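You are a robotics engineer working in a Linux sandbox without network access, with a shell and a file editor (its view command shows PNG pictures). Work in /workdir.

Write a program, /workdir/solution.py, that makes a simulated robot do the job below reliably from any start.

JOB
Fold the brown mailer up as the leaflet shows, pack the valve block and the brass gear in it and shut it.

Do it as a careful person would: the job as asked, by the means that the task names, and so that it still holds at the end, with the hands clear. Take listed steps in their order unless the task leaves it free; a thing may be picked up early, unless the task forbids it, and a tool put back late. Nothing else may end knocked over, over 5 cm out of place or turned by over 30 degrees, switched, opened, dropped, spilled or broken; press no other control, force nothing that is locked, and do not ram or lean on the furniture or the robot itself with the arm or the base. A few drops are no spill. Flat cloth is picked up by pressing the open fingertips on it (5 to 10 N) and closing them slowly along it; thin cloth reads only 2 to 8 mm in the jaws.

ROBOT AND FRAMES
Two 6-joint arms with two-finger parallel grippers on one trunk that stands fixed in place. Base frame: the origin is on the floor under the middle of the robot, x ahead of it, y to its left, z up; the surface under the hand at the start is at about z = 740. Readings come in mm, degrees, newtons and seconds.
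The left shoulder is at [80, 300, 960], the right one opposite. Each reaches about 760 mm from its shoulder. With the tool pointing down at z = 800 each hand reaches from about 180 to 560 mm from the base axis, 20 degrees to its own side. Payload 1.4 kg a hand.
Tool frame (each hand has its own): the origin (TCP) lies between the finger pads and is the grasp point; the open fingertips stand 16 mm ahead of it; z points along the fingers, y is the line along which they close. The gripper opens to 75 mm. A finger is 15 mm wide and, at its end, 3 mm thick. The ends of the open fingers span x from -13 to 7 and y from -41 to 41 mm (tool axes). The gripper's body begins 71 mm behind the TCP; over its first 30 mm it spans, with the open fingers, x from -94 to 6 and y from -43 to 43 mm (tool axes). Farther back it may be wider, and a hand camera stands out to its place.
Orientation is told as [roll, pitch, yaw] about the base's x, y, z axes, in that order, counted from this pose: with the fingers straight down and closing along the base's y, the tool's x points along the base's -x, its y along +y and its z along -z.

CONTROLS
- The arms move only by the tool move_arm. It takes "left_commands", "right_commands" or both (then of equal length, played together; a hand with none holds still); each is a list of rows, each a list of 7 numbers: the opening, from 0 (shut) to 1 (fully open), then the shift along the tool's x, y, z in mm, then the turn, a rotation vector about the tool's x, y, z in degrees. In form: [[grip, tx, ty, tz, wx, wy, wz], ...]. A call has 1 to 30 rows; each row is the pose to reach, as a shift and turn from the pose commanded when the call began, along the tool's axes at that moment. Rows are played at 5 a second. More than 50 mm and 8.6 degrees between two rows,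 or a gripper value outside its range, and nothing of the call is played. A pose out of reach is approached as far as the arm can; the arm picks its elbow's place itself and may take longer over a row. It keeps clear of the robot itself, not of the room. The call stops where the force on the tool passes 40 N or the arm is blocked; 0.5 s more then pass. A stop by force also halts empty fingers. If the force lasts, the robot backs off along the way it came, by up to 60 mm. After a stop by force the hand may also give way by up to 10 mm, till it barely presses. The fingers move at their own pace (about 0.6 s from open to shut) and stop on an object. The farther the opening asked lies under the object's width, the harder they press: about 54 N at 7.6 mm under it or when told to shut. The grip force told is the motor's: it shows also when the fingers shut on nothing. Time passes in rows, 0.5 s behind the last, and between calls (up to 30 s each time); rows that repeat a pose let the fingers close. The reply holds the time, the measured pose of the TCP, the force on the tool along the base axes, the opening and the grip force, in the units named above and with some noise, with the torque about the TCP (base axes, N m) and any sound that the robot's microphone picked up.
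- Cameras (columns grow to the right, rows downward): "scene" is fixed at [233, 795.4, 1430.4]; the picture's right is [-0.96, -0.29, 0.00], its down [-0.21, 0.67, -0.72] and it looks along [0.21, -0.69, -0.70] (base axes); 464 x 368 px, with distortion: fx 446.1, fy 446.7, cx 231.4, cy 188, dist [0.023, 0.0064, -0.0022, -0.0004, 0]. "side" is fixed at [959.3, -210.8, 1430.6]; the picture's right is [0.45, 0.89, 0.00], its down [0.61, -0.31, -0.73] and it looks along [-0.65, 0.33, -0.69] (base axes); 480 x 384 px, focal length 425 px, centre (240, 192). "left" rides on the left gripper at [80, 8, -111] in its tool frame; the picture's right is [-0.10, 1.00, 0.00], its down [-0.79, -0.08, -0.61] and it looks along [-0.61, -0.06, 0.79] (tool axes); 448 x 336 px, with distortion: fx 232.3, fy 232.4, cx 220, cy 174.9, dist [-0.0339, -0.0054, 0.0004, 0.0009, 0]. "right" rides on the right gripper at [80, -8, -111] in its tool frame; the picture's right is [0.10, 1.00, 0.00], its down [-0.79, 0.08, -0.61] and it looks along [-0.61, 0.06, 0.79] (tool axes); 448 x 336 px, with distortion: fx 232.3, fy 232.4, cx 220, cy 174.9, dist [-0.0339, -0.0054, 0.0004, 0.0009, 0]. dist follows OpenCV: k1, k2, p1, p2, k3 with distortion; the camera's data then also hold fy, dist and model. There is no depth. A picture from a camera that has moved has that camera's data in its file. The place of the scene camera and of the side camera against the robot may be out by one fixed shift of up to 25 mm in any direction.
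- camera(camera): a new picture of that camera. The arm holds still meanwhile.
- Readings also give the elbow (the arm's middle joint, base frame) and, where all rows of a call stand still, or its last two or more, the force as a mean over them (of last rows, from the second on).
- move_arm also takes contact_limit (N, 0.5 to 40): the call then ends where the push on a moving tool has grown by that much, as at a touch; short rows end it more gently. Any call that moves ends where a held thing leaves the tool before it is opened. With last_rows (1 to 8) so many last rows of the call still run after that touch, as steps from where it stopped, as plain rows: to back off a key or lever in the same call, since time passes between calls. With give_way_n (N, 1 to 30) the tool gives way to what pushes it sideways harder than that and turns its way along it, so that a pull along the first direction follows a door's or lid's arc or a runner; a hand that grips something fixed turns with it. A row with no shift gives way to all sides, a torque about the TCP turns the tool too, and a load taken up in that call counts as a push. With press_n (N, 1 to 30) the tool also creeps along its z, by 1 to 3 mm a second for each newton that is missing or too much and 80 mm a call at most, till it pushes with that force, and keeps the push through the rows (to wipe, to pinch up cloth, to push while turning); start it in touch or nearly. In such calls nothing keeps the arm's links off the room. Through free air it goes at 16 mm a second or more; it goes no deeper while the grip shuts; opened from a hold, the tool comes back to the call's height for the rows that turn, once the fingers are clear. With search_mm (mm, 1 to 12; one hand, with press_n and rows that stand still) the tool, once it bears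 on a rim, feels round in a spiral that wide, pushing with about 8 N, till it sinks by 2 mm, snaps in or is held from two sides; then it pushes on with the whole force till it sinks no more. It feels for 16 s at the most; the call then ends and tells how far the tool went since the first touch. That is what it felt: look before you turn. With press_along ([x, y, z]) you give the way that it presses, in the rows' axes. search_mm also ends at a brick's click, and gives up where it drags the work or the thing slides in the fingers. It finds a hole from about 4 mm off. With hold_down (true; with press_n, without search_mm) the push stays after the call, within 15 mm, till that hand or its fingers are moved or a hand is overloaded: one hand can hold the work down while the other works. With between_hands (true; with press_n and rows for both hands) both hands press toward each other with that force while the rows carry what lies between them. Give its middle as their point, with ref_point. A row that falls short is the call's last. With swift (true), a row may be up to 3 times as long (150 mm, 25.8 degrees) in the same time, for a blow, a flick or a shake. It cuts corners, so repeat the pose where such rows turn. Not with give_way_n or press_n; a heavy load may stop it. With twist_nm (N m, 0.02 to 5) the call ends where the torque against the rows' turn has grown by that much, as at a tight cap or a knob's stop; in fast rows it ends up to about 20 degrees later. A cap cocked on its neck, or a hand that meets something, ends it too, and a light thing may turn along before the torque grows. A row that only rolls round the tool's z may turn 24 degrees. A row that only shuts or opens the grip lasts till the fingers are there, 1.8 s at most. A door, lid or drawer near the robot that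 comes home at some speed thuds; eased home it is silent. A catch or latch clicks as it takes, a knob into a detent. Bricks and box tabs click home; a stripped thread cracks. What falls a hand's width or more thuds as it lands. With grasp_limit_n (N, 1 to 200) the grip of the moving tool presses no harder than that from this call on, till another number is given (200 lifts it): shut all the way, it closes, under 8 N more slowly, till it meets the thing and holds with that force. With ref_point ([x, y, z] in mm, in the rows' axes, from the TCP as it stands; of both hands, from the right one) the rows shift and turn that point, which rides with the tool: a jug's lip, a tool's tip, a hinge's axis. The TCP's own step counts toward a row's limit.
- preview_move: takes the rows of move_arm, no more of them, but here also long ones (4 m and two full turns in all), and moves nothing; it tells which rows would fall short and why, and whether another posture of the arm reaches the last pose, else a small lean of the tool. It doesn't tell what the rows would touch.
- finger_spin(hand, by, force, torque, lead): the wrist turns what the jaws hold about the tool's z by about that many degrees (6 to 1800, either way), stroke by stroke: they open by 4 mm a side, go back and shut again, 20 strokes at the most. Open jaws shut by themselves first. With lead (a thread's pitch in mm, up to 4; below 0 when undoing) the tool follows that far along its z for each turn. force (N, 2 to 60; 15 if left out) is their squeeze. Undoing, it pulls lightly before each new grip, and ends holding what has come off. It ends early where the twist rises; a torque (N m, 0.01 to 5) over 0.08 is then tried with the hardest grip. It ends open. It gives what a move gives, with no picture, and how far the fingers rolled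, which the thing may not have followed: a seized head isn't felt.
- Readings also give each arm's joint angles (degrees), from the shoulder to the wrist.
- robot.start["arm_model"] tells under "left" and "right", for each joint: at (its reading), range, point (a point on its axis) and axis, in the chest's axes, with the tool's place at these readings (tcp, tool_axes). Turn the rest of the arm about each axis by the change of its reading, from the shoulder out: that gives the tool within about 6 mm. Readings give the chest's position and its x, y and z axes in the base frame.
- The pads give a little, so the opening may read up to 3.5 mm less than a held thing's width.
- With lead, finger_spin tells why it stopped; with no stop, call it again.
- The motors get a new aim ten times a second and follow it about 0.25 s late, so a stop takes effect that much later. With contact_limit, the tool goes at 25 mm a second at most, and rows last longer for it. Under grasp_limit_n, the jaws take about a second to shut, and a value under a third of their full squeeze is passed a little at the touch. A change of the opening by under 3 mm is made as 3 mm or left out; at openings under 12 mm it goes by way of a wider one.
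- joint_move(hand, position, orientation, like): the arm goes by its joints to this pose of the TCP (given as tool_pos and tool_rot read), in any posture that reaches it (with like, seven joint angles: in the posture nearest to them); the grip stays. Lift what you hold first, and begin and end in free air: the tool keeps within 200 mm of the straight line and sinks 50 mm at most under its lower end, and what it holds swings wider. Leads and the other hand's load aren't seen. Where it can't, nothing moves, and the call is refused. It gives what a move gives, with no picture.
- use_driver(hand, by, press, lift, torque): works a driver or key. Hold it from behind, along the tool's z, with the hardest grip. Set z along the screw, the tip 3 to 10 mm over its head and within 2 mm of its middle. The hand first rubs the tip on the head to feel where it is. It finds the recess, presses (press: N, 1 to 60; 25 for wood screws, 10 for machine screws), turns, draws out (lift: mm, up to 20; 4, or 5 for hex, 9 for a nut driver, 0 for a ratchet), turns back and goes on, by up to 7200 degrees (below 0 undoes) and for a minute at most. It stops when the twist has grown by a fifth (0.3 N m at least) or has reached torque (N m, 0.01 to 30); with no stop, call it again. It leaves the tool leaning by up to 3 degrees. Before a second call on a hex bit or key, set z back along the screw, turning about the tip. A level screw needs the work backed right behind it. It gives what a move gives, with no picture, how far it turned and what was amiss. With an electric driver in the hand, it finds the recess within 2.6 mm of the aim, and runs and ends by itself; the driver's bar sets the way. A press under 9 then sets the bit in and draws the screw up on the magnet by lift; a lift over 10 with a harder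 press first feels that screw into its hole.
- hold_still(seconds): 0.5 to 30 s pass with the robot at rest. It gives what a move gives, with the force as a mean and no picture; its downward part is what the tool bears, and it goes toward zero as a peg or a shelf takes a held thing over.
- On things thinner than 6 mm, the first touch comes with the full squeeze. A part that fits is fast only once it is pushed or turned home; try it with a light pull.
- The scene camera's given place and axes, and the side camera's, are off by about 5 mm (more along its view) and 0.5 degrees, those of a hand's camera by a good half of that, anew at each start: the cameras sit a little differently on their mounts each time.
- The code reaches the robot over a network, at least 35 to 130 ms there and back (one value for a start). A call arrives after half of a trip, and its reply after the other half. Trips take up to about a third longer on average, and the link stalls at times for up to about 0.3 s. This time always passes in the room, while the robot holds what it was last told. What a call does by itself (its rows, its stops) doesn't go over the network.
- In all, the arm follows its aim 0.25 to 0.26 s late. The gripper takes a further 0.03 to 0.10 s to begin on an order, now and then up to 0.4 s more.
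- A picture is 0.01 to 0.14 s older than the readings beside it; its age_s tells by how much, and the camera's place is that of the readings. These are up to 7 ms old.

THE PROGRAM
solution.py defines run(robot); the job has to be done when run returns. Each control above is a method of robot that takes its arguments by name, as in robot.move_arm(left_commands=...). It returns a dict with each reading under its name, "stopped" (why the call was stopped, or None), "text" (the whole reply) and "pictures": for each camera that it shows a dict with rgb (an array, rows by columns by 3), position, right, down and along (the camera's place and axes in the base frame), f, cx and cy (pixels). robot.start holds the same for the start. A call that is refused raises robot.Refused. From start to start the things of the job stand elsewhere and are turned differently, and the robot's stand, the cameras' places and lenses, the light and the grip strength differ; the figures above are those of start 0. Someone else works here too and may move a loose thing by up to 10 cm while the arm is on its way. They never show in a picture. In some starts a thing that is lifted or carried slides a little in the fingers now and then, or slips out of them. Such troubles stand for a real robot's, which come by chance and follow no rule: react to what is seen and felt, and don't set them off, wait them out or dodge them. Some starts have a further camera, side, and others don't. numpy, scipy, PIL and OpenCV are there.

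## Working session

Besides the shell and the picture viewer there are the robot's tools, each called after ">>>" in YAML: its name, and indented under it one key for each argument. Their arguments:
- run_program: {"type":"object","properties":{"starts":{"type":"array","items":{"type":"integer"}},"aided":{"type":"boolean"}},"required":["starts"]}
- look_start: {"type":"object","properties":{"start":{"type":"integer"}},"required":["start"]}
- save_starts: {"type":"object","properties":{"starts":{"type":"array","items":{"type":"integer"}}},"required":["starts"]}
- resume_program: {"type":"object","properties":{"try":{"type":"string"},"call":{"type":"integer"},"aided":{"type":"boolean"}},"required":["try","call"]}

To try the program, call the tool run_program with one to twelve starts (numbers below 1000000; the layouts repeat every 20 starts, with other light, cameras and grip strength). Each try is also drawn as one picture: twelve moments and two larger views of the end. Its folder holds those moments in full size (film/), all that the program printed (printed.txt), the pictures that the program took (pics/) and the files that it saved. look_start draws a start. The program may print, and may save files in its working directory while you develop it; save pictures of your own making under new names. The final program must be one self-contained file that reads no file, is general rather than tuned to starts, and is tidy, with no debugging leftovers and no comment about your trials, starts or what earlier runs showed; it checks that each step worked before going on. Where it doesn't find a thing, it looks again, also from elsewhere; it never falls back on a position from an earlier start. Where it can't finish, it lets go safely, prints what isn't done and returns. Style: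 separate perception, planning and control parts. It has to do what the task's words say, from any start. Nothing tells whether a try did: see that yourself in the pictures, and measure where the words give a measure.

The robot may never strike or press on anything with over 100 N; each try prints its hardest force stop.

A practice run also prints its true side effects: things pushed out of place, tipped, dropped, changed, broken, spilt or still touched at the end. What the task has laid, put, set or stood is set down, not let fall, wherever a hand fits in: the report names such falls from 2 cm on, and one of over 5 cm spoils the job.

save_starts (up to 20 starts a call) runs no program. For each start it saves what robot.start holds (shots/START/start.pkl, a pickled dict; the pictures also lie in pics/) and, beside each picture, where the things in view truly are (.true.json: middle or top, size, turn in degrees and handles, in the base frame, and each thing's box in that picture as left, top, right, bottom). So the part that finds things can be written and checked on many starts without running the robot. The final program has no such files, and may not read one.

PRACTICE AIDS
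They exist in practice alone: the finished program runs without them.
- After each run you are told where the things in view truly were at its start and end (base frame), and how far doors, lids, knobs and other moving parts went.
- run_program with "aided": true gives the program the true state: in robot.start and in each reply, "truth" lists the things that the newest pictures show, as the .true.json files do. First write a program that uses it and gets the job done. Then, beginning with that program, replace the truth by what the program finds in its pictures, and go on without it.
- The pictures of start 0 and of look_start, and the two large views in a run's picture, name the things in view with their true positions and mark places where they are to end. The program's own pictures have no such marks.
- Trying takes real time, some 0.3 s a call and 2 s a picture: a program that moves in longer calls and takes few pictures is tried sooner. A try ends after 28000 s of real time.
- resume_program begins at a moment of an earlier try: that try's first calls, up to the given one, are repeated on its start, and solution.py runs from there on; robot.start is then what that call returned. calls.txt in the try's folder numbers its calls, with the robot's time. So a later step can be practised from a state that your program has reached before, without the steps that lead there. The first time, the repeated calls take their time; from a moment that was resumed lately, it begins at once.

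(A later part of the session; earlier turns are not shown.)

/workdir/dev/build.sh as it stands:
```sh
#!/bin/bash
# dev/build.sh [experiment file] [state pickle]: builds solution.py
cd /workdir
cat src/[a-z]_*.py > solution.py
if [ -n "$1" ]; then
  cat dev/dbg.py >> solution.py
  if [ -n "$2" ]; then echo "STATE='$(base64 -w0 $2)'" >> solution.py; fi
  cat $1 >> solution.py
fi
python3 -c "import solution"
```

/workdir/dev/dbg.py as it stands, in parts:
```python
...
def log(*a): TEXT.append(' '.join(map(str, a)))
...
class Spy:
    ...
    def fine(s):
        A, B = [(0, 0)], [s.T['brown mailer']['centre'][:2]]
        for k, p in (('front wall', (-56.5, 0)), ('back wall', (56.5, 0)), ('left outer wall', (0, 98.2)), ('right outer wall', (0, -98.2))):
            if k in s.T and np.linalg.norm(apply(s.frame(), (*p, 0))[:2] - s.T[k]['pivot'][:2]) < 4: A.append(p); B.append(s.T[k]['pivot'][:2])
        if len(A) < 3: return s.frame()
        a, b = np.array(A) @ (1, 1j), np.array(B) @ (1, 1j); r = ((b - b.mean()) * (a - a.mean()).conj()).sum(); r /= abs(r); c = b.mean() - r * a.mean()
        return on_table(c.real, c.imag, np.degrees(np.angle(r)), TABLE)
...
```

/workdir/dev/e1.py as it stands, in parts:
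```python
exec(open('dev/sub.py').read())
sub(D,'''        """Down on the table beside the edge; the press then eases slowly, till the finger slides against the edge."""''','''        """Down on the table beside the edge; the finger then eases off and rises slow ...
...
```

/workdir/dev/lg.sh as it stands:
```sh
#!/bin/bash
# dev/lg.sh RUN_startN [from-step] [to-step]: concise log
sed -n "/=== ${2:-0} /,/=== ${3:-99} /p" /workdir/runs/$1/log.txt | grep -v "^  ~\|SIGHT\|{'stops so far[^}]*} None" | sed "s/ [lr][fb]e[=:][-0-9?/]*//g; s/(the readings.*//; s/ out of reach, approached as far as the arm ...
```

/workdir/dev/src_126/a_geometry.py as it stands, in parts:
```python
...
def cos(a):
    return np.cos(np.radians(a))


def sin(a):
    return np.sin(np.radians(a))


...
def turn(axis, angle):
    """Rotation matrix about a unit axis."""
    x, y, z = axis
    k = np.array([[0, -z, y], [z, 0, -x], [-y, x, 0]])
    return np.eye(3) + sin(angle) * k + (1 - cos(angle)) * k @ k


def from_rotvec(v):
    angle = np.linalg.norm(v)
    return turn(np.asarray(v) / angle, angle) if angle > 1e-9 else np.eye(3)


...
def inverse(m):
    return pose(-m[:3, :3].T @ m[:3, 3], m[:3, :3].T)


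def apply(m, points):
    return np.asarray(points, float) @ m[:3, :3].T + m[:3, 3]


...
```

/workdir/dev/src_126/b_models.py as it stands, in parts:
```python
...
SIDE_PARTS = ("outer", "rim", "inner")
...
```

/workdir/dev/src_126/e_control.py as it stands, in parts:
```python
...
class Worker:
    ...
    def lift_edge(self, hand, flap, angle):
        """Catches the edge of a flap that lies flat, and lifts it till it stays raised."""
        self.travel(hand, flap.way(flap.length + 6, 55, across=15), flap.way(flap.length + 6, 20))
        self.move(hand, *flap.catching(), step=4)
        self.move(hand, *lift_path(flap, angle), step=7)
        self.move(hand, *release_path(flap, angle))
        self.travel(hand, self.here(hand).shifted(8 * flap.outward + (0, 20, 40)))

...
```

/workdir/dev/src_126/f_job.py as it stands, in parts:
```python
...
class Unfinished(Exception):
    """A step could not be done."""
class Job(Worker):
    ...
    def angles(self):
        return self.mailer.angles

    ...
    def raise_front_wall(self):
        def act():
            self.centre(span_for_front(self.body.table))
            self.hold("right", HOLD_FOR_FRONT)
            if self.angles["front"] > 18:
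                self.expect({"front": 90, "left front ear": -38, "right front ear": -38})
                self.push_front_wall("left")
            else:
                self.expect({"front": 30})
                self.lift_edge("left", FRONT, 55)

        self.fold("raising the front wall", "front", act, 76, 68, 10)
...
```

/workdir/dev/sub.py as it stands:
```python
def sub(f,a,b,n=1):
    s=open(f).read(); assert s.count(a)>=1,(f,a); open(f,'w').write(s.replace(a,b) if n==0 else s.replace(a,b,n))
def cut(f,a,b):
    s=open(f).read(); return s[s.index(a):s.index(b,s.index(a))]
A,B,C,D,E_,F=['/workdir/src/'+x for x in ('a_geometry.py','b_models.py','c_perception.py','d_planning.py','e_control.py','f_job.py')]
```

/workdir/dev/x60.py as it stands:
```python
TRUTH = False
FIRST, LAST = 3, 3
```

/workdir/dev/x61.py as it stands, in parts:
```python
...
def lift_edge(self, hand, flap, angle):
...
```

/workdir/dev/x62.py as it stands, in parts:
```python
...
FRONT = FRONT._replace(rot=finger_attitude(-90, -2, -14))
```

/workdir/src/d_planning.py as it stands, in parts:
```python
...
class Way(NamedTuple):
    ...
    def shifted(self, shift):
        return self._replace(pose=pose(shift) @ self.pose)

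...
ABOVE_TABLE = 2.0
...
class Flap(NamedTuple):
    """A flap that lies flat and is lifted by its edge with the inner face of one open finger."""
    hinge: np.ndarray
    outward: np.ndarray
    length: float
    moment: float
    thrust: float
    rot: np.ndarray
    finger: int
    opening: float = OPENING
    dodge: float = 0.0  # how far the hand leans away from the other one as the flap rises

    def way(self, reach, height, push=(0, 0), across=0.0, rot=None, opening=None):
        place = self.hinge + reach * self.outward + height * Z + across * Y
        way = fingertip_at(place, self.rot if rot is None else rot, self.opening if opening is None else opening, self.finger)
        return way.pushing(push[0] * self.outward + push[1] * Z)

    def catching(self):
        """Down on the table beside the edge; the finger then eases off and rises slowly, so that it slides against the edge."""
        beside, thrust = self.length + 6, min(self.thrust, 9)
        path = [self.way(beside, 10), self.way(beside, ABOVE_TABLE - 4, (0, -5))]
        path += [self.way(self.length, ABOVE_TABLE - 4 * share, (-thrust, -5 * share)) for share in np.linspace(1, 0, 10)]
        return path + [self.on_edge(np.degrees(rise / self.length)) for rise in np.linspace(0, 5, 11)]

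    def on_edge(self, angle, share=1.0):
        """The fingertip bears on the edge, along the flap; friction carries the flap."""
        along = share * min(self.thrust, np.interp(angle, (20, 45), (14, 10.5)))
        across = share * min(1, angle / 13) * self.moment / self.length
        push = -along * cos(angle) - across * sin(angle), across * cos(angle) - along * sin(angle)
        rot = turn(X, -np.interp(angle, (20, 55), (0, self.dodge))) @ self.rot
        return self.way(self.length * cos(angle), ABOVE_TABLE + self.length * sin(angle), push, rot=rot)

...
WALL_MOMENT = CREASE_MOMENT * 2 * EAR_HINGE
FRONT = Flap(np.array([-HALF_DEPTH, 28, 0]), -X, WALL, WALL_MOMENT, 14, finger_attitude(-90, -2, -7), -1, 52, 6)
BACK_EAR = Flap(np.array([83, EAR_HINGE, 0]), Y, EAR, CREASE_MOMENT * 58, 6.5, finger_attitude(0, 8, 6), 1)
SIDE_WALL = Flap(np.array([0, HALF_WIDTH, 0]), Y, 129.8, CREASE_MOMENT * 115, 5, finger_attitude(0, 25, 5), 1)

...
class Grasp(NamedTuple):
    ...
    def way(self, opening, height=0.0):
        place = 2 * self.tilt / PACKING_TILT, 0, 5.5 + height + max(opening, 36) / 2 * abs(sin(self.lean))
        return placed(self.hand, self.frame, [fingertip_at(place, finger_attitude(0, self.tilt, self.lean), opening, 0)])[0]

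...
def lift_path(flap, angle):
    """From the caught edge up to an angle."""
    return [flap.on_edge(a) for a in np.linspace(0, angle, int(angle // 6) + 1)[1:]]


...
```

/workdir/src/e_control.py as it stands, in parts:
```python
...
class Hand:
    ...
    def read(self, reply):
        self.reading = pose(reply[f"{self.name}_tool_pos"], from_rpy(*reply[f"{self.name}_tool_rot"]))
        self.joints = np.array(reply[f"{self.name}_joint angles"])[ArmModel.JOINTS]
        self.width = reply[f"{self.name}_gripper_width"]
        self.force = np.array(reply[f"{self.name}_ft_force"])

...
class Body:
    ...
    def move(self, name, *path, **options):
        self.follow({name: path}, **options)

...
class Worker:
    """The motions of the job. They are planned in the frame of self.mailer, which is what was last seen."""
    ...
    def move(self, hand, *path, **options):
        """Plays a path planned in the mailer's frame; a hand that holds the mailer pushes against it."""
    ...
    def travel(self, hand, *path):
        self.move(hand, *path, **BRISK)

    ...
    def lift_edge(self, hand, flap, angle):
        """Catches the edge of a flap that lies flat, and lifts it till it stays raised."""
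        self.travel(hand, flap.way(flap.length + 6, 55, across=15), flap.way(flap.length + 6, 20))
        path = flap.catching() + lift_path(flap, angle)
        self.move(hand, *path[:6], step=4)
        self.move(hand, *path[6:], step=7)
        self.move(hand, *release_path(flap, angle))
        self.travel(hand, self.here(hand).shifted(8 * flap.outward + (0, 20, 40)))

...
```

```bash
cd /workdir && grep "NOTE\|PRINT" runs/131_start80/log.txt | cut -c1-150
```

```text
NOTE down F=0.0 corner_z=0.0 tip=[-114.5   29.5   -0.1] rel=-0.1 force=[-9.   1.5  3.3] | 366.4 -1.0 y0.2 t0 B=38 
NOTE eased F=2.3 corner_z=2.5 tip=[-113.8   29.3    3.6] rel=1.1 force=[-8.3 -1.3 -3.5] | 366.4 -1.0 y0.2 t0 F=2 B
NOTE risen F=8.6 corner_z=9.4 tip=[-111.6   29.2   10.5] rel=1.2 force=[-13.    0.3  -3.3] | 366.4 -1.0 y0.2 t0 F=9 B
NOTE 7 F=11.2 corner_z=12.2 tip=[-111.2   29.2   13.3] rel=1.2 force=[-14.2   0.6  -3.6] | 366.4 -1.0 y0.2 t0 F=11 
NOTE 9 F=0.1 corner_z=0.1 tip=[-69.5  19.5  26.5] rel=26.4 force=[ 0.5 -0.1 -1.9] | 365.6 -0.8 y0.2 t0 B=38 
NOTE 10.5 F=0.1 corner_z=0.1 tip=[-67.4  17.6  29.4] rel=29.2 force=[-0.1 -1.5 -2.5] | 365.6 -0.6 y0.3 t0 B=38 
NOTE 12 F=0.1 corner_z=0.1 tip=[-65.6  16.6  31.3] rel=31.2 force=[ 0.3 -0.1 -2.1] | 365.4 -0.6 y0.3 t0 B=38 
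NOTE 13.5 F=0.1 corner_z=0.1 tip=[-64.6  16.6  34.1] rel=34.0 force=[ 1.7 -3.3 -1.2] | 365.4 -0.6 y0.3 t0 B=38 
NOTE 15 F=0.1 corner_z=0.1 tip=[-63.3  16.2  35.1] rel=35.0 force=[ 0.1  0.5 -2.4] | 365.4 -0.6 y0.3 t0 B=38 
NOTE 17 F=0.1 corner_z=0.1 tip=[-62.8  16.1  36.6] rel=36.4 force=[ 0.7 -1.2 -2.6] | 365.4 -0.6 y0.3 t0 B=38 
NOTE 20 F=0.1 corner_z=0.1 tip=[-61.4  16.1  38.9] rel=38.8 force=[-0.4 -1.  -2. ] | 365.4 -0.6 y0.3 t0 B=38 
NOTE 25 F=0.1 corner_z=0.1 tip=[-61.8  17.6  42.4] rel=42.3 force=[ 0.9 -3.1 -1.8] | 365.4 -0.6 y0.3 t0 B=38 
PRINT STOPPED 3 probe
PRINT 364.6 0.0 y0.2 t0 B=38? lbe=30
```

```bash
cd /workdir && grep -n "^def turn" -A4 src/a_geometry.py && python3 - <<'EOF'
exec(open('dev/sub.py').read())
sub(D,'''    dodge: float = 0.0  # how far the hand leans away from the other one as the flap rises
''','''    sway: np.ndarray = np.zeros(3)  # how the hand turns for each degree that the flap rises
''')
sub(D,'''        rot = turn(X, -np.interp(angle, (20, 55), (0, self.dodge))) @ self.rot
        return self.way(self.length * cos(angle), ABOVE_TABLE + self.length * sin(angle), push, rot=rot)''',
'''        return self.way(self.length * cos(angle), ABOVE_TABLE + self.length * sin(angle), push, rot=turn(self.sway, angle) @ self.rot)''')
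sub(D,''', -1, 52, 6)
''',''', -1, 52, -0.12 * X)
FLAT_FRONT = FRONT._replace(thrust=11, sway=0.45 * Y - 0.2 * X)  # the pad stays on the edge only if the finger turns with it
''')
sub(F,'''                self.lift_edge("left", FRONT, 55)
''','''                self.lift_edge("left", FLAT_FRONT, 20)
                self.lift_edge("left", FRONT, 55)
''')
EOF
dev/build.sh dev/x60.py runs/126_start80/s3.pkl
```

```text
36:def turn(axis, angle):
37-    """Rotation matrix about a unit axis."""
38-    x, y, z = axis
39-    k = np.array([[0, -z, y], [z, 0, -x], [-y, x, 0]])
40-    return np.eye(3) + sin(angle) * k + (1 - cos(angle)) * k @ k
```

```bash
cd /workdir && grep -n "rotvec" src/*.py | head -5; sed -i 's/rot=turn(self.sway, angle) @ self.rot)/rot=rot)/; s/^        return self.way(self.length \* cos(angle), ABOVE_TABLE + self.length \* sin(angle), push, rot=rot)/        rot = Rotation.from_rotvec(np.radians(angle * self.sway)).as_matrix() @ self.rot\n&/' src/d_planning.py && grep -n "def on_edge" -A9 src/d_planning.py && dev/build.sh dev/x60.py runs/126_start80/s3.pkl
```

```text
src/a_geometry.py:43:def from_rotvec(v):
src/a_geometry.py:48:def to_rotvec(rot):
src/a_geometry.py:49:    return Rotation.from_matrix(rot).as_rotvec(degrees=True)
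src/a_geometry.py:75:    return pose(x[:3], from_rotvec(x[3:]))
src/a_geometry.py:79:    return np.r_[m[:3, 3], to_rotvec(m[:3, :3])]
90:    def on_edge(self, angle, share=1.0):
91-        """The fingertip bears on the edge, along the flap; friction carries the flap."""
92-        along = share * min(self.thrust, np.interp(angle, (20, 45), (14, 10.5)))
93-        across = share * min(1, angle / 13) * self.moment / self.length
94-        push = -along * cos(angle) - across * sin(angle), across * cos(angle) - along * sin(angle)
95-        rot = Rotation.from_rotvec(np.radians(angle * self.sway)).as_matrix() @ self.rot
96-        return self.way(self.length * cos(angle), ABOVE_TABLE + self.length * sin(angle), push, rot=rot)
97-
98-    def on_pad(self, angle, **more):
99-        """The edge of the raised flap lies against the finger's pad."""
```

>>> resume_program:
  try: "126_start80"
  call: 122
  aided: true

```text
start 80: the program ran to its end; ended at 337 s after 57 calls; force stops 0; side effects: none; picture: runs/132_start80/film.png
truly, at the start (base frame, mm): brown mailer middle [344.0, 93.0, 741.0], turned -69.0 degrees; valve block middle [412.0, 461.0, 748.0], turned -143.0 degrees; brown mailer inside top [348.0, 95.0, 743.0], turned -69.0 degrees; brass gear middle [374.0, -187.0, 748.0], turned -106.0 degrees; brown mailer left wall top middle [285.0, 247.0, 741.0], turned to 0.0 degrees (shut 90.0, open 0.0); brown mailer left inner wall middle [273.0, 279.0, 741.0], turned to 0.0 degrees (shut 90.0, open 0.0); brown mailer left outer wall middle [297.0, 215.0, 741.0], turned to -0.0 degrees (shut 90.0, open 0.0); brown mailer left back ear middle [382.0, 236.0, 741.0], turned to 0.0 degrees (shut 90.0, open 0.0); brown mailer right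 front ear middle [306.0, -50.0, 741.0], turned to -0.0 degrees (shut 90.0, open 0.0); brown mailer left front ear middle [220.0, 174.0, 741.0], turned to -0.0 degrees (shut 90.0, open 0.0); brown mailer front wall middle [262.0, 62.0, 741.0], turned to 0.0 degrees (shut 90.0, open 0.0); brown mailer right outer wall middle [391.0, -28.0, 741.0], turned to -0.0 degrees (shut 90.0, open 0.0); brown mailer right wall top middle [403.0, -61.0, 741.0], turned to 0.0 degrees (shut 90.0, open 0.0); brown mailer left lid wing middle [468.0, 259.0, 741.0], turned to 0.0 degrees (shut 90.0, open 0.0); brown mailer right inner wall middle [416.0, -93.0, 741.0], turned to 0.0 degrees (shut 90.0, open 0.0); brown mailer back wall middle [426.0, 125.0, 741.0], turned to -0.0 degrees (shut 90.0, open 0.0)
truly, at the end (base frame, mm): brown mailer middle [364.0, 1.0, 741.0], turned -90.0 degrees; valve block middle [412.0, 461.0, 748.0], turned -143.0 degrees; brown mailer inside top [368.0, 1.0, 743.0], turned -90.0 degrees; brass gear middle [424.0, -394.0, 748.0], turned -135.0 degrees; brown mailer left inner wall middle [364.0, 201.0, 742.0], turned to 0.6 degrees (shut 90.0, open 0.0); brown mailer right inner wall middle [365.0, -198.0, 742.0], turned to 0.2 degrees (shut 90.0, open 0.0); brown mailer left wall top middle [364.0, 166.0, 742.0], turned to 0.7 degrees (shut 90.0, open 0.0); brown mailer right wall top middle [365.0, -163.0, 742.0], turned to 0.3 degrees (shut 90.0, open 0.0); brown mailer left front ear middle [293.0, 117.0, 771.0], turned to -31.9 degrees (shut 90.0, open 0.0); brown mailer right front ear middle [294.0, -115.0, 771.0], turned to -31.9 degrees (shut 90.0, open 0.0); brown mailer left outer wall middle [364.0, 131.0, 742.0], turned to 0.0 degrees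 (shut 90.0, open 0.0); brown mailer right outer wall middle [365.0, -129.0, 742.0], turned to 0.0 degrees (shut 90.0, open 0.0); brown mailer left back ear middle [437.0, 118.0, 770.0], turned to 29.5 degrees (shut 90.0, open 0.0); brown mailer right back ear middle [445.0, -118.0, 760.0], turned to 0.1 degrees (shut 90.0, open 0.0); brown mailer left lid wing middle [514.0, 112.0, 814.0], turned to 0.0 degrees (shut 90.0, open 0.0); brown mailer right lid wing middle [514.0, -108.0, 814.0], turned to 0.0 degrees (shut 90.0, open 0.0)
truly, parts that move: brown mailer left wall top turns from 90 (shut) to 0 (open) degrees: 0 at the start, 0 to 0.7 on the way, 0.7 at the end; brown mailer left inner wall turns from 90 (shut) to 0 (open) degrees: 0 at the start, 0 to 0.6 on the way, 0.6 at the end; brown mailer left outer wall turns from 90 (shut) to 0 (open) degrees: -0 at the start, -0 to 0.3 on the way, 0 at the end; brown mailer left back ear turns from 90 (shut) to 0 (open) degrees: 0 at the start, 0 to 29.6 on the way, 29.5 at the end; brown mailer right front ear turns from 90 (shut) to 0 (open) degrees: -0 at the start, -66 to 0.1 on the way, -31.9 at the end; brown mailer left front ear turns from 90 (shut) to 0 (open) degrees: -0 at the start, -66 to -0 on the way, -31.9 at the end; brown mailer front wall turns from 90 (shut) to 0 (open) degrees: 0 at the start, 0 to 157.7 on the way, 88.2 at the end; brown mailer right outer wall turns from 90 (shut) to 0 (open) degrees: -0 at the start, -0 to 0.8 on the way, 0 at the end
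364.4 1.4 y0.3 t0 F=88? B=38? lfe=-32 lbe=30 rfe=-32
```

```bash
cd /workdir && grep -v '~' runs/132_start80/log.txt | cut -c1-150; grep "lift_edge" runs/132_start80/trace.txt | sed 's/| r at.*>>/>>/' | cut -c1-200
```

```text
=== 3 front wall call 122 t=227
#135 t=251 SEE0 366.3 -1.3 y0.3 t0 B=40? lbe=30 | err [-0.1  0.1  0.1]  a=0.59 1s 
#155 t=297 SEE1 365.2 0.0 y0.0 t0 F=35 B=38 lbe=30 | err [-0.5  0.5  0.4]  a=0.55 1s 
#174 t=331 SEE2 364.8 0.0 y0.0 t0 F=88 B=38 lfe=-32 lbe=30 rfe=-32 | err [-1.5  0.7 -0. ] L:-6/0 a=0.70 3s 
=== 4 END call 177 t=336
PRINT 364.4 1.4 y0.3 t0 F=88? B=38? lfe=-32 lbe=30 rfe=-32
138 lift_edge:1559 l at=-125,28,20 err=0.1,2.6,-0.5 ff=0,0,0 P=1,-3,-1 F=4 w=52 >> 
139 lift_edge:1561 l at=-119,28,-1 err=5.2,1.4,0.2 ff=9,-0,-3 P=10,1,-5 F=11 w=53 >> 
140 lift_edge:1562 l at=-115,28,23 err=7.6,0.7,1.9 ff=12,-0,2 P=12,-1,3 F=12 w=53 >> F=23
141 lift_edge:1563 l at=-129,28,10 err=0.5,0.6,-2.7 ff=0,0,0 P=-2,2,2 F=4 w=52 >> F=5
142 lift_edge:1564 l at=-137,48,50 err=1.0,0.2,-2.9 ff=0,0,0 P=-2,3,1 F=4 w=52 >> 
143 lift_edge:1559 l at=-125,28,20 err=-1.6,2.9,-0.7 ff=0,0,0 P=2,-3,-1 F=4 w=52 >> 
144 lift_edge:1561 l at=-119,28,-1 err=4.7,1.3,0.0 ff=9,-0,-3 P=9,-1,-2 F=9 w=53 >> 
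145 lift_edge:1562 l at=-92,28,53 err=21.1,0.1,-1.0 ff=11,-0,-5 P=4,1,1 F=5 w=52 >> F=73
146 lift_edge:1563 l at=-124,28,31 err=3.9,-1.5,-1.7 ff=0,0,0 P=-2,2,1 F=3 w=52 >> F=35
147 lift_edge:1564 l at=-132,48,71 err=2.1,0.1,-1.8 ff=0,0,0 P=-1,3,0 F=4 w=52 >> 
```

```bash
cd /workdir && python3 - <<'EOF'
exec(open('dev/sub.py').read())
sub(D,'''        rot = Rotation.from_rotvec(np.radians(angle * self.sway)).as_matrix() @ self.rot
''','''        rot = from_rotvec(angle * self.sway) @ self.rot
''')
EOF
for d in runs/126_start*; do echo -n "${d##*start}: "; awk '/^===/{if(k!="")printf "%s:%d ", k, n; k=$2; n=0} /SEE/{n++} END{print ""}' $d/log.txt; done; dev/lg.sh 126_start92 9 10 | cut -c1-170
```

```text
80: 0:0 1:0 2:4 3:4 4:1 5:3 6:2 7:1 8:2 9:2 10:1 11:1 12:1 13:1 14:3 
82: 0:0 1:0 2:4 3:4 4:1 5:3 6:2 7:1 8:2 9:2 10:1 11:1 12:1 13:1 14:3 
83: 0:0 1:0 2:5 3:4 4:2 5:3 6:2 7:1 8:2 9:2 10:1 11:1 12:1 13:1 14:3 
84: 0:0 1:0 2:5 3:4 4:1 5:3 6:2 7:1 8:2 9:2 10:2 11:1 12:1 13:1 14:3 
85: 0:0 1:0 2:4 3:4 4:1 5:3 6:2 7:1 8:2 9:2 10:1 11:2 12:1 13:1 14:3 
88: 0:0 1:0 2:6 3:4 4:2 5:3 6:2 7:1 8:2 9:3 10:1 11:1 12:1 13:1 14:3 
89: 0:0 1:0 2:4 3:5 4:2 5:3 6:2 7:1 8:2 9:2 10:1 11:1 12:1 13:1 14:3 
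90: 0:0 1:0 2:4 3:3 4:1 5:3 6:2 7:1 8:2 9:2 10:3 11:2 12:1 13:1 14:3 
92: 0:0 1:0 2:6 3:3 4:1 5:3 6:2 7:1 8:2 9:4 10:1 11:1 12:1 13:1 14:3 
95: 0:0 1:0 2:5 3:4 4:1 5:3 6:2 7:1 8:2 9:2 10:1 11:2 12:1 13:1 14:3 
97: 0:0 1:0 2:4 3:3 4:1 5:3 6:2 7:1 8:2 9:2 10:1 11:1 12:1 13:1 14:3 
98: 0:0 1:0 2:4 3:3 4:1 5:3 6:2 7:1 8:2 9:2 10:1 11:1 12:1 13:1 14:3 
=== 9 right side call 380 t=769
#395 t=807 SEE18 385.4 4.4 y-0.3 t1 F=90 B=91 lo=90 lr=91 li=90 | err [-1.4 -2.3 -0.1] ro:8/0 rr:-11/-0 0.51 3s 
#408 t=838 SEE19 386.8 4.2 y0.0 t0 F=90 B=91 lo=90 lr=91 li=90 | err [-0.8 -2.3 -0.1] ro:6/1 rr:-8/-0 0.58 3s 
#421 t=870 SEE20 386.8 4.0 y0.0 t1 F=90 B=90 lo=90 lr=91 li=90 ro=14? rr=3? rw=-2? | err [-1.1 -1.4 -0.5] ro:20/14 rr:-5/3 0.55 2s 
  #432 EXTRA act:2144>seat_side:1662 {'heard': 'click, click'} None
#447 t=930 SEE21 389.4 3.4 y-0.4 t0  | err [-0.3  1.6 -0.5] rr:81/91 ri:113/89 0.58 9s 
=== 10 gear call 447 t=930
```

```bash
cd /workdir && awk '$1>=380 && $1<=416' runs/126_start92/trace.txt | grep -v "look_from\|rest:" | cut -c1-200; echo; for s in 80 82 83 84 85 88 89 90 95 97 98; do grep "lift_edge:155[78] r" runs/126_start$s/trace.txt | sed 's/| l at.*>>/>>/' | tail -n +2| cut -c1-120 | sed "s/^/$s /"; done; grep -n "def hold_side" -A12 src/e_control.py
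```

```text
381 hold_side:1672 l at=-30,94,74 err=-5.3,3.3,-1.8 ff=0,0,0 P=1,-2,-3 F=1 w=24
382 hold_side:1673 l at=-30,94,68 err=-7.2,4.8,-8.7 ff=0,0,-14 P=2,0,-16 F=18 w=9 >> y=5
383 lift_edge:1556 r at=-0,-234,20 err=-3.0,-4.0,-0.7 ff=0,0,0 P=-0,1,-1 F=2 w=75 | l at=-30,94,68 err=-7.1,4.8,-8.7 ff=0,0,-14 P=1,2,-13 F=16 w=9 >> 
384 lift_edge:1557 r at=0,-228,7 err=-0.6,5.3,-0.8 ff=0,5,0 P=1,3,2 F=4 w=75 | l at=-30,94,68 err=-7.7,2.6,-8.8 ff=-0,-4,-14 P=5,-5,-17 F=21 w=9 >> x=385
385 lift_edge:1558 r at=0,-185,98 err=1.0,15.1,-2.6 ff=0,5,-3 P=-1,1,3 F=3 w=75 | l at=-30,94,68 err=-7.6,3.3,-8.5 ff=-0,-4,-14 P=2,-3,-19 F=20 w=9 >> 
386 lift_edge:1559 r at=-0,-230,50 err=-1.6,-0.1,-1.8 ff=0,0,0 P=-2,-2,1 F=4 w=75 | l at=-30,94,68 err=-7.4,4.8,-8.6 ff=0,0,-14 P=2,0,-19 F=21 w=9 >> 
387 lift_edge:1560 r at=-0,-258,90 err=2.7,0.1,0.1 ff=0,0,0 P=0,0,2 F=2 w=75 | l at=-30,94,68 err=-7.4,4.8,-8.5 ff=0,0,-14 P=3,-0,-17 F=20 w=9 >> 
396 lift_edge:1556 r at=0,-234,20 err=-3.4,-4.8,-1.0 ff=0,0,0 P=0,0,-1 F=1 w=75 | l at=-30,93,68 err=-7.1,4.8,-8.5 ff=0,0,-14 P=1,-0,-15 F=17 w=9 >> 
397 lift_edge:1557 r at=-0,-228,7 err=-1.7,3.7,-1.3 ff=0,5,0 P=1,3,3 F=4 w=75 | l at=-30,93,68 err=-7.0,2.2,-8.5 ff=-0,-4,-14 P=3,-4,-15 F=19 w=9 >> 
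398 lift_edge:1558 r at=0,-185,98 err=1.9,16.1,-2.6 ff=0,5,-3 P=-1,1,2 F=3 w=75 | l at=-30,93,68 err=-7.0,2.5,-8.4 ff=-0,-4,-14 P=3,-3,-17 F=17 w=9 >> x=387
399 lift_edge:1559 r at=0,-230,50 err=-0.8,-0.7,-2.3 ff=0,0,0 P=-2,-1,1 F=3 w=75 | l at=-30,93,68 err=-6.5,4.2,-8.6 ff=0,0,-14 P=2,1,-17 F=20 w=9 >> 
400 lift_edge:1560 r at=0,-258,90 err=3.3,-1.1,-0.7 ff=0,0,0 P=0,0,1 F=2 w=75 | l at=-30,93,68 err=-6.5,4.2,-8.5 ff=0,0,-14 P=2,-0,-15 F=19 w=9 >> 
409 lift_edge:1556 r at=0,-234,20 err=-3.4,-3.4,-2.3 ff=0,0,0 P=0,-0,-2 F=2 w=75 | l at=-31,94,68 err=-6.2,4.2,-8.5 ff=0,0,-14 P=2,1,-14 F=17 w=9 >> 
410 lift_edge:1557 r at=0,-228,7 err=-0.7,3.7,-1.2 ff=0,5,0 P=0,4,3 F=5 w=75 | l at=-31,94,68 err=-6.7,2.1,-8.3 ff=-0,-4,-14 P=2,-4,-12 F=18 w=9 >> yaw=0
411 lift_edge:1558 r at=0,-185,98 err=1.3,8.8,-1.9 ff=0,5,-3 P=-0,3,1 F=3 w=75 | l at=-31,94,68 err=-6.3,2.5,-8.4 ff=-0,-4,-14 P=1,-2,-16 F=17 w=9 >> ro=36 rr=15 ri=13
412 lift_edge:1559 r at=0,-230,50 err=-1.1,-0.1,-1.9 ff=0,0,0 P=-3,-1,0 F=3 w=75 | l at=-31,94,68 err=-5.6,4.6,-8.4 ff=0,0,-14 P=1,1,-15 F=18 w=9 >> ro=14 rr=3 ri=1
413 lift_edge:1560 r at=0,-258,90 err=5.3,1.7,-0.9 ff=0,0,0 P=-0,0,2 F=3 w=75 | l at=-31,94,68 err=-5.6,4.6,-8.4 ff=0,0,-14 P=1,0,-16 F=19 w=9 >> 

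80 378 lift_edge:1558 r at=-0,-185,98 err=1.3,11.3,-1.0 ff=0,5,-3 P=-1,2,1 F=2 w=75 >> x=386 ro=38 rr=12 ri=12
82 351 lift_edge:1558 r at=-0,-185,98 err=-2.5,9.7,-2.4 ff=0,5,-3 P=-1,3,2 F=3 w=75 >> ro=30 rr=27 ri=14
83 401 lift_edge:1558 r at=-0,-185,98 err=0.5,9.8,-1.3 ff=-0,5,-3 P=-1,3,2 F=3 w=75 >> x=384 ro=34 rr=19 ri=13
84 405 lift_edge:1558 r at=0,-185,98 err=0.2,9.0,-2.6 ff=-0,5,-3 P=-2,2,2 F=3 w=75 >> x=390 ro=36 rr=13 ri=12
85 354 lift_edge:1558 r at=0,-185,98 err=-1.1,10.0,-1.1 ff=-0,5,-3 P=0,3,2 F=3 w=75 >> yaw=1 ro=30 rr=26 ri=14
88 451 lift_edge:1558 r at=-0,-185,98 err=0.9,8.9,-0.9 ff=0,5,-3 P=-1,3,1 F=3 w=75 >> yaw=2 ro=36 rr=13 ri=12
89 412 lift_edge:1558 r at=-0,-185,98 err=2.1,10.9,0.3 ff=0,5,-3 P=1,4,0 F=4 w=75 >> x=382 ro=39 rr=13 ri=12
90 359 lift_edge:1558 r at=0,-185,98 err=-2.1,10.5,-1.5 ff=0,5,-3 P=0,3,2 F=3 w=75 >> ro=29 rr=28 ri=14
95 397 lift_edge:1558 r at=-0,-185,98 err=0.1,9.8,-0.9 ff=0,5,-3 P=-0,2,2 F=3 w=75 >> ro=38 rr=13 ri=12
97 356 lift_edge:1558 r at=0,-185,98 err=-1.3,7.5,-2.2 ff=-0,5,-3 P=-0,3,2 F=3 w=75 >> ro=36 rr=13 ri=12
98 349 lift_edge:1558 r at=-0,-185,98 err=1.0,10.5,0.9 ff=0,5,-3 P=1,3,1 F=4 w=75 >> ro=39 rr=12 ri=11
405:    def hold_side(self, hand):
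406-        """One hand takes the finished double wall; the other is left free, at rest."""
407-        if not self.holding(hand, on_rim):
408-            self.free_hands()
409-            self.travel(hand, on_rim(24, 70), on_rim(24, 6))
410-            self.move(hand, on_rim(24, 3), on_rim(24, 0, 6), *[on_rim(0, 0, 14)] * 5, grasp_limit_n=25)
411-            self.keep(hand, on_rim)
412-
413-    # ---- items
414-
415-    def lay_down(self, item, grasp):
416-        path = tipping(item, grasp)
417-        self.body.move(grasp.hand, path[0], step=25)
```

```bash
cd /workdir && grep -n "thrust" src/*.py | cut -c1-170; python3 - <<'EOF'
exec(open('dev/sub.py').read())
sub(D,'''    thrust: float
''','''    thrust: tuple  # along the flap, while it is low and once it is high
''')
sub(D,'min(self.thrust, 9)','min(self.thrust[0], 9)')
sub(D,'min(self.thrust, np.interp(angle, (20, 45), (14, 10.5)))','np.interp(angle, (20, 45), self.thrust)')
sub(D,'WALL_MOMENT, 14, finger','WALL_MOMENT, (14, 10.5), finger')
sub(D,'thrust=11,','thrust=(11, 11),')
sub(D,'CREASE_MOMENT * 58, 6.5,','CREASE_MOMENT * 58, (6.5, 6.5),')
sub(D,'CREASE_MOMENT * 115, 5,','CREASE_MOMENT * 115, (6.5, 5),')
EOF
grep -n "Flap(" src/*.py | cut -c1-170; printf 'TRUTH = False\nFIRST, LAST = 9, 9\n' > dev/x63.py; dev/build.sh dev/x63.py runs/126_start92/s9.pkl
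```

```text
src/d_planning.py:72:    thrust: float
src/d_planning.py:85:        beside, thrust = self.length + 6, min(self.thrust, 9)
src/d_planning.py:87:        path += [self.way(self.length, ABOVE_TABLE - 4 * share, (-thrust, -5 * share)) for share in np.linspace(1, 0, 10)]
src/d_planning.py:92:        along = share * min(self.thrust, np.interp(angle, (20, 45), (14, 10.5)))
src/d_planning.py:113:FLAT_FRONT = FRONT._replace(thrust=11, sway=0.45 * Y - 0.2 * X)  # the pad stays on the edge only if the finger turns with it
src/d_planning.py:66:class Flap(NamedTuple):
src/d_planning.py:112:FRONT = Flap(np.array([-HALF_DEPTH, 28, 0]), -X, WALL, WALL_MOMENT, (14, 10.5), finger_attitude(-90, -2, -7), -1, 52, -0.12 * X)
src/d_planning.py:114:BACK_EAR = Flap(np.array([83, EAR_HINGE, 0]), Y, EAR, CREASE_MOMENT * 58, (6.5, 6.5), finger_attitude(0, 8, 6), 1)
src/d_planning.py:115:SIDE_WALL = Flap(np.array([0, HALF_WIDTH, 0]), Y, 129.8, CREASE_MOMENT * 115, (6.5, 5), finger_attitude(0, 25, 5), 1)
```

>>> resume_program:
  try: "126_start92"
  call: 380
  aided: true

```text
start 92: the program ran to its end; ended at 903 s after 57 calls; force stops 0; side effects: none; picture: runs/133_start92/film.png
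truly, at the start (base frame, mm): brown mailer middle [424.0, 66.0, 741.0], turned -86.0 degrees; valve block middle [588.0, 263.0, 748.0], turned 150.0 degrees; brown mailer inside top [428.0, 67.0, 743.0], turned -86.0 degrees; brass gear middle [579.0, -185.0, 748.0], turned -55.0 degrees; brown mailer left inner wall middle [411.0, 265.0, 741.0], turned to 0.0 degrees (shut 90.0, open 0.0); brown mailer right inner wall middle [438.0, -132.0, 741.0], turned to 0.0 degrees (shut 90.0, open 0.0); brown mailer left wall top middle [414.0, 231.0, 741.0], turned to 0.0 degrees (shut 90.0, open 0.0); brown mailer right wall top middle [435.0, -98.0, 741.0], turned to 0.0 degrees (shut 90.0, open 0.0); brown mailer left front ear middle [330.0, 180.0, 741.0], turned to -0.0 degrees (shut 90.0, open 0.0); brown mailer left outer wall middle [416.0, 196.0, 741.0], turned to -0.0 degrees (shut 90.0, open 0.0); brown mailer right front ear middle [346.0, -59.0, 741.0], turned to -0.0 degrees (shut 90.0, open 0.0)
truly, at the end (base frame, mm): brown mailer middle [388.0, 2.0, 741.0], turned -91.0 degrees; valve block middle [426.0, 397.0, 748.0], turned -180.0 degrees; brown mailer inside top [392.0, 2.0, 743.0], turned -91.0 degrees; brass gear middle [426.0, -395.0, 748.0], turned -69.0 degrees; brown mailer left lid wing middle [444.0, 112.0, 860.0], turned to 0.0 degrees (shut 90.0, open 0.0); brown mailer right lid wing middle [442.0, -108.0, 860.0], turned to -1.3 degrees (shut 90.0, open 0.0); brown mailer left wall top middle [389.0, 98.0, 805.0], turned to 89.4 degrees (shut 90.0, open 0.0); brown mailer right wall top middle [387.0, -93.0, 804.0], turned to 91.1 degrees (shut 90.0, open 0.0); brown mailer left front ear middle [357.0, 98.0, 772.0], turned to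 89.5 degrees (shut 90.0, open 0.0); brown mailer right front ear middle [355.0, -92.0, 772.0], turned to 89.5 degrees (shut 90.0, open 0.0); brown mailer left outer wall middle [389.0, 101.0, 773.0], turned to 89.6 degrees (shut 90.0, open 0.0); brown mailer right outer wall middle [387.0, -96.0, 773.0], turned to 89.6 degrees (shut 90.0, open 0.0); brown mailer left inner wall middle [389.0, 94.0, 774.0], turned to 89.9 degrees (shut 90.0, open 0.0); brown mailer right inner wall middle [387.0, -89.0, 773.0], turned to 88.2 degrees (shut 90.0, open 0.0); brown mailer left back ear middle [420.0, 97.0, 771.0], turned to 89.5 degrees (shut 90.0, open 0.0); brown mailer right back ear middle [418.0, -93.0, 771.0], turned to 89.5 degrees (shut 90.0, open 0.0)
truly, parts that move: brown mailer left inner wall turns from 90 (shut) to 0 (open) degrees: 0 at the start, 0 to 107.2 on the way, 89.9 at the end; brown mailer right inner wall turns from 90 (shut) to 0 (open) degrees: 0 at the start, 0 to 107.9 on the way, 88.2 at the end; brown mailer left wall top turns from 90 (shut) to 0 (open) degrees: 0 at the start, 0 to 97.8 on the way, 89.4 at the end; brown mailer right wall top turns from 90 (shut) to 0 (open) degrees: 0 at the start, -0.1 to 98.2 on the way, 91.1 at the end; brown mailer left front ear turns from 90 (shut) to 0 (open) degrees: -0 at the start, -70.7 to 172 on the way, 89.5 at the end; brown mailer left outer wall turns from 90 (shut) to 0 (open) degrees: -0 at the start, -5.5 to 90.4 on the way, 89.6 at the end; brown mailer right front ear turns from 90 (shut) to 0 (open) degrees: -0 at the start, -70.7 to 172 on the way, 89.5 at the end; brown mailer left back ear turns from 90 (shut) to 0 (open) degrees: 0 at the start, 0 to 158.5 on the way, 89.5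 at the end
387.6 2.6 y-0.7 t0
```

```bash
cd /workdir && grep -v '~' runs/133_start92/log.txt | cut -c1-170; grep "lift_edge" runs/133_start92/trace.txt | sed 's/| l at.*>>/>>/' | cut -c1-200
```

```text
=== 9 right side call 380 t=769
#396 t=808 SEE0 384.8 4.6 y-0.6 t0 F=90 B=91 lfe=90 lbe=90 lo=90 lr=91 li=90 rfe=88 rbe=88 | err [-1.2 -2.  -0. ] ro:7/1 rr:-9/-0 a=0.56 3s 
#410 t=840 SEE1 385.2 4.6 y-0.6 t0 F=90 B=90 lfe=90 lbe=90 lo=90 lr=91 li=90 rfe=88 rbe=88 ro=12? rr=8? | err [-1.9 -1.8 -0. ]  a=0.65 3s 
  #420 EXTRA act:2149>seat_side:1666 {'heard': 'click, click'} None
#435 t=902 SEE2 387.6 2.6 y-0.7 t0  | err [-0.   1.6 -0.3] rfe:100/90 rbe:96/90 rr:78/91 ri:116/88 a=0.58 11s 
=== 10 END call 435 t=902
PRINT 387.6 2.6 y-0.7 t0 
383 lift_edge:1559 r at=-0,-234,20 err=-3.2,-4.2,-0.9 ff=0,0,0 P=0,1,-1 F=1 w=75 | l at=-30,94,68 err=-7.3,4.0,-8.6 ff=0,0,-14 P=1,0,-14 F=15 w=9
384 lift_edge:1561 r at=-0,-228,-1 err=-4.8,-7.0,1.1 ff=0,6,-3 P=2,5,-17 F=18 w=75 >> 
385 lift_edge:1562 r at=-0,-199,84 err=2.2,17.0,-1.5 ff=0,5,-2 P=-1,1,2 F=3 w=75 >> 
386 lift_edge:1562 r at=0,-185,98 err=0.4,15.5,-1.8 ff=0,5,-3 P=-1,1,2 F=3 w=75 >> x=385
387 lift_edge:1563 r at=-0,-230,50 err=-0.2,0.2,-0.9 ff=0,0,0 P=-2,-2,1 F=3 w=75 | l at=-30,94,68 err=-6.8,4.0,-8.3 ff=0,0,-14 P=1,-1,-10 F=13 w=9
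388 lift_edge:1564 r at=-0,-258,90 err=5.6,0.0,1.1 ff=0,0,0 P=-0,-0,2 F=2 w=75 | l at=-30,94,68 err=-6.8,4.0,-8.3 ff=0,0,-14 P=-0,-0,-10 F=14 w=9
397 lift_edge:1559 r at=0,-234,20 err=-3.5,-4.3,-0.4 ff=0,0,0 P=0,1,-1 F=1 w=75 >> 
398 lift_edge:1561 r at=0,-228,-1 err=-5.7,-6.6,0.8 ff=0,6,-3 P=4,7,-22 F=24 w=75 >> 
399 lift_edge:1562 r at=0,-199,84 err=1.0,9.5,-1.9 ff=0,5,-2 P=-1,3,2 F=3 w=75 >> yaw=0 ro=22 rr=23 ri=14
400 lift_edge:1562 r at=0,-185,98 err=0.5,9.9,-1.8 ff=0,5,-3 P=1,3,2 F=4 w=75 >> ro=32
401 lift_edge:1563 r at=0,-230,50 err=-1.3,-0.5,-0.7 ff=0,0,0 P=-3,-1,1 F=3 w=75 >> ro=12 rr=8 ri=1
402 lift_edge:1564 r at=0,-258,90 err=4.7,-0.1,-0.3 ff=0,0,0 P=-0,-0,2 F=2 w=75 | l at=-29,93,68 err=-6.1,3.6,-8.5 ff=0,0,-14 P=2,-1,-11 F=14 w=9
```

```bash
cd /workdir && cat > dev/x64.py <<'EOF'
TRUTH = False
FIRST, LAST = 9, 9
def note(self, hand, tag):
    spy, H = self.body.robot, self.body[hand]; A = [spy.angles()[f'{hand} {p}'] for p in SIDE_PARTS]; I = inverse(spy.fine())
    tip = apply(I @ H.pose, H.aim.point); c = np.cumsum(A)
    z = 64.7 * sin(c[0]) + 7 * sin(c[1]) + 58.1 * sin(c[2]); v = 98.2 + 64.7 * cos(c[0]) + 7 * cos(c[1]) + 58.1 * cos(c[2])
    log(f'NOTE {tag} A={A} edge={v:.1f},{z:.1f} tip={np.round(tip,1)} rel={abs(tip[1])-v:.1f},{tip[2]-z:.1f} force={np.round(H.force)} tilt={spy.T["brown mailer"]["tilt"]}')
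def lift_edge(self, hand, flap, angle):
    self.travel(hand, flap.way(flap.length + 6, 55, across=15), flap.way(flap.length + 6, 20))
    path = flap.catching()
    for a, b in ((0, 6), (6, 9), (9, 12), (12, 15), (15, 17), (17, 19), (19, 99)):
        self.move(hand, *path[a:b], step=4); note(self, hand, f'p{b}')
    for a in (4, 6, 8, 10, 12, 14, 17, 20, 25):
        self.move(hand, flap.on_edge(a), step=7); note(self, hand, a)
    raise Unfinished('probe')
Worker.lift_edge = lift_edge
EOF
dev/build.sh dev/x64.py runs/126_start92/s9.pkl
```

```text
(no output)
```

>>> resume_program:
  try: "126_start92"
  call: 380
  aided: true

```text
start 92: the program ran to its end; ended at 811 s after 30 calls; force stops 0; side effects: none; picture: runs/134_start92/film.png
truly, at the start (base frame, mm): brown mailer middle [424.0, 66.0, 741.0], turned -86.0 degrees; valve block middle [588.0, 263.0, 748.0], turned 150.0 degrees; brown mailer inside top [428.0, 67.0, 743.0], turned -86.0 degrees; brass gear middle [579.0, -185.0, 748.0], turned -55.0 degrees; brown mailer left inner wall middle [411.0, 265.0, 741.0], turned to 0.0 degrees (shut 90.0, open 0.0); brown mailer right inner wall middle [438.0, -132.0, 741.0], turned to 0.0 degrees (shut 90.0, open 0.0); brown mailer left wall top middle [414.0, 231.0, 741.0], turned to 0.0 degrees (shut 90.0, open 0.0); brown mailer right wall top middle [435.0, -98.0, 741.0], turned to 0.0 degrees (shut 90.0, open 0.0); brown mailer left front ear middle [330.0, 180.0, 741.0], turned to -0.0 degrees (shut 90.0, open 0.0); brown mailer left outer wall middle [416.0, 196.0, 741.0], turned to -0.0 degrees (shut 90.0, open 0.0); brown mailer right front ear middle [346.0, -59.0, 741.0], turned to -0.0 degrees (shut 90.0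, open 0.0)
truly, at the end (base frame, mm): brown mailer middle [389.0, 4.0, 741.0], turned -91.0 degrees; valve block middle [426.0, 397.0, 748.0], turned -180.0 degrees; brown mailer inside top [393.0, 3.0, 743.0], turned -91.0 degrees; brass gear middle [426.0, -395.0, 748.0], turned -69.0 degrees; brown mailer right inner wall middle [387.0, -196.0, 742.0], turned to -0.3 degrees (shut 90.0, open 0.0); brown mailer left lid wing middle [445.0, 113.0, 860.0], turned to 0.0 degrees (shut 90.0, open 0.0); brown mailer right lid wing middle [442.0, -107.0, 860.0], turned to 0.0 degrees (shut 90.0, open 0.0); brown mailer right wall top middle [387.0, -161.0, 742.0], turned to -0.2 degrees (shut 90.0, open 0.0); brown mailer left wall top middle [390.0, 99.0, 805.0], turned to 89.8 degrees (shut 90.0, open 0.0); brown mailer right front ear middle [356.0, -92.0, 772.0], turned to 88.0 degrees (shut 90.0, open 0.0); brown mailer left outer wall middle [390.0, 102.0, 773.0], turned to 89.6 degrees (shut 90.0, open 0.0); brown mailer right outer wall middle [387.0, -126.0, 742.0], turned to 0.4 degrees (shut 90.0, open 0.0); brown mailer left inner wall middle [390.0, 95.0, 774.0], turned to 89.6 degrees (shut 90.0, open 0.0); brown mailer right back ear middle [419.0, -93.0, 771.0], turned to 87.9 degrees (shut 90.0, open 0.0); brown mailer tuck flap middle [442.0, 3.0, 942.0], turned to -0.9 degrees (shut 90.0, open 0.0); brown mailer lid middle [444.0, 3.0, 859.0], turned to 0.5 degrees (shut 90.0, open 0.0)
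truly, parts that move: brown mailer left inner wall turns from 90 (shut) to 0 (open) degrees: 0 at the start, 0 to 89.6 on the way, 89.6 at the end; brown mailer right inner wall turns from 90 (shut) to 0 (open) degrees: 0 at the start, -0.4 to 12.5 on the way, -0.3 at the end; brown mailer left wall top turns from 90 (shut) to 0 (open) degrees: 0 at the start, 0 to 90.9 on the way, 89.8 at the end; brown mailer right wall top turns from 90 (shut) to 0 (open) degrees: 0 at the start, -0.3 to 13.4 on the way, -0.2 at the end; brown mailer left front ear turns from 90 (shut) to 0 (open) degrees: -0 at the start, -0 to -0 on the way, -0 at the end; brown mailer left outer wall turns from 90 (shut) to 0 (open) degrees: -0 at the start, -0 to 90.4 on the way, 89.6 at the end; brown mailer right front ear turns from 90 (shut) to 0 (open) degrees: -0 at the start, -0 to 88 on the way, 88 at the end; brown mailer right lid wing turns from 90 (shut) to 0 (open) degrees: 0 at the start, 0 to 0 on the way, 0 at the end
STOPPED 9 probe
388.8 3.6 y-0.6 t0 F=90? B=91? lfe=90? lbe=90? lo=90 lr=90 li=90 rfe=88 rbe=88
```

```bash
cd /workdir && grep "NOTE" runs/134_start92/log.txt | cut -c1-150
```

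```text
NOTE p6 A=[-0.0, 0.3, -0.0] edge=228.0,0.3 tip=[ -10.6 -239.1    0.5] rel=11.1,0.2 force=[-6. -5. 15.] tilt=0
NOTE p9 A=[-0.0, 0.3, -0.0] edge=228.0,0.3 tip=[ -10.2 -238.7    1. ] rel=10.7,0.6 force=[-4. -6. 10.] tilt=0
NOTE p12 A=[-0.0, 0.3, -0.0] edge=228.0,0.3 tip=[  -8.1 -227.     1.9] rel=-1.0,1.6 force=[ 2. -2.  0.] tilt=0
NOTE p15 A=[0.1, 0.3, -0.0] edge=228.0,0.6 tip=[  -8.2 -227.     2.4] rel=-1.0,1.8 force=[ 1. -2. -3.] tilt=0
NOTE p17 A=[0.3, 0.3, -0.0] edge=228.0,1.0 tip=[  -7.1 -226.7    2.8] rel=-1.3,1.8 force=[-1. -4. -2.] tilt=0
NOTE p19 A=[0.9, 0.3, -0.0] edge=228.0,2.4 tip=[  -7.6 -226.8    4.4] rel=-1.2,2.0 force=[-1. -3. -3.] tilt=0
NOTE p99 A=[1.7, 0.3, -0.0] edge=227.9,4.2 tip=[  -7.1 -226.5    6.2] rel=-1.4,2.0 force=[-0. -4. -4.] tilt=0
NOTE 4 A=[2.8, 1.3, 1.0] edge=227.7,8.8 tip=[  -7.6 -226.2   10.8] rel=-1.5,2.0 force=[-0. -4. -2.] tilt=0
NOTE 6 A=[3.5, 2.3, 2.0] edge=227.3,12.5 tip=[  -7.6 -226.1   15. ] rel=-1.2,2.4 force=[-1. -4. -3.] tilt=0
NOTE 8 A=[4.5, 3.8, 3.4] edge=226.5,17.9 tip=[  -7.1 -225.2   20.2] rel=-1.3,2.3 force=[-1. -5. -3.] tilt=0
NOTE 10 A=[5.6, 4.9, 4.5] edge=225.6,22.6 tip=[  -6.8 -224.3   25. ] rel=-1.3,2.4 force=[-2. -4. -3.] tilt=0
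NOTE 12 A=[6.3, 5.9, 5.4] edge=224.7,26.1 tip=[  -7.5 -223.8   28.7] rel=-1.0,2.6 force=[-1. -4. -2.] tilt=0
NOTE 14 A=[7.2, 7.4, 6.9] edge=223.2,31.2 tip=[  -8.1 -222.1   33.9] rel=-1.2,2.7 force=[-0. -4. -2.] tilt=0
NOTE 17 A=[7.6, 10.1, 9.5] edge=220.7,37.2 tip=[  -7.8 -219.5   40.1] rel=-1.2,2.9 force=[-1. -5. -2.] tilt=0
NOTE 20 A=[8.8, 11.6, 10.9] edge=218.3,42.5 tip=[  -7.9 -217.    45.6] rel=-1.3,3.1 force=[ 0. -4. -2.] tilt=0
NOTE 25 A=[12.1, 13.4, 12.5] edge=213.6,52.3 tip=[  -7.3 -212.5   55.8] rel=-1.1,3.4 force=[ 1. -4. -1.] tilt=0
```

```bash
cd /workdir && python3 - <<'EOF'
exec(open('dev/sub.py').read())
sub(E_,'''        path = flap.catching() + lift_path(flap, angle)
        self.move(hand, *path[:6], step=4)
        self.move(hand, *path[6:], step=7)
''','''        self.move(hand, *flap.catching(), step=4)
        self.move(hand, *lift_path(flap, angle), step=7)
''')
EOF
cat > dev/x65.py <<'EOF'
TRUTH = False
FIRST, LAST = 9, 9
def catching(self, n, press=5, deep=4):
    beside, thrust = self.length + 6, min(self.thrust[0], 9)
    path = [self.way(beside, 10), self.way(beside, ABOVE_TABLE - deep, (0, -press))]
    path += [self.way(self.length, ABOVE_TABLE - deep * share, (-thrust, -press * share)) for share in np.linspace(1, 0, 10)]
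    return path + [self.on_edge(np.degrees(rise / self.length)) for rise in np.linspace(0, 5, n)]
def lift_edge(self, hand, flap, angle):
    spy = self.body.robot
    self.travel(hand, flap.way(flap.length + 6, 55, across=15))
    for thrust, n in ((5, 11), (6.5, 11), (6.5, 21), (8, 21)):
        out = []
        for dz in (-2.5, -1.2, 0, 1.2, 2.5):
            f = flap._replace(thrust=(thrust, 5), hinge=flap.hinge + dz * Z)
            self.travel(hand, f.way(f.length + 12, 45), f.way(f.length + 6, 20))
            self.move(hand, *catching(f, n), step=4)
            self.move(hand, *lift_path(f, 12), step=7)
            H = self.body[hand]; A = [spy.angles()[f'{hand} {p}'] for p in SIDE_PARTS]; c = np.cumsum(A)
            z = 64.7 * sin(c[0]) + 7 * sin(c[1]) + 58.1 * sin(c[2])
            out.append(f'{apply(inverse(spy.fine()) @ H.pose, H.aim.point)[2] - z:.1f}({A[0]:.0f},{A[1]:.0f})')
            self.move(hand, f.on_edge(6, 0.7), f.on_edge(1, 0), f.on_edge(1, 0).shifted((0, 12, 3)))
        log('NOTE', thrust, n, *out)
    raise Unfinished('probe')
Worker.lift_edge = lift_edge
EOF
dev/build.sh dev/x65.py runs/126_start92/s9.pkl
```

```text
(no output)
```

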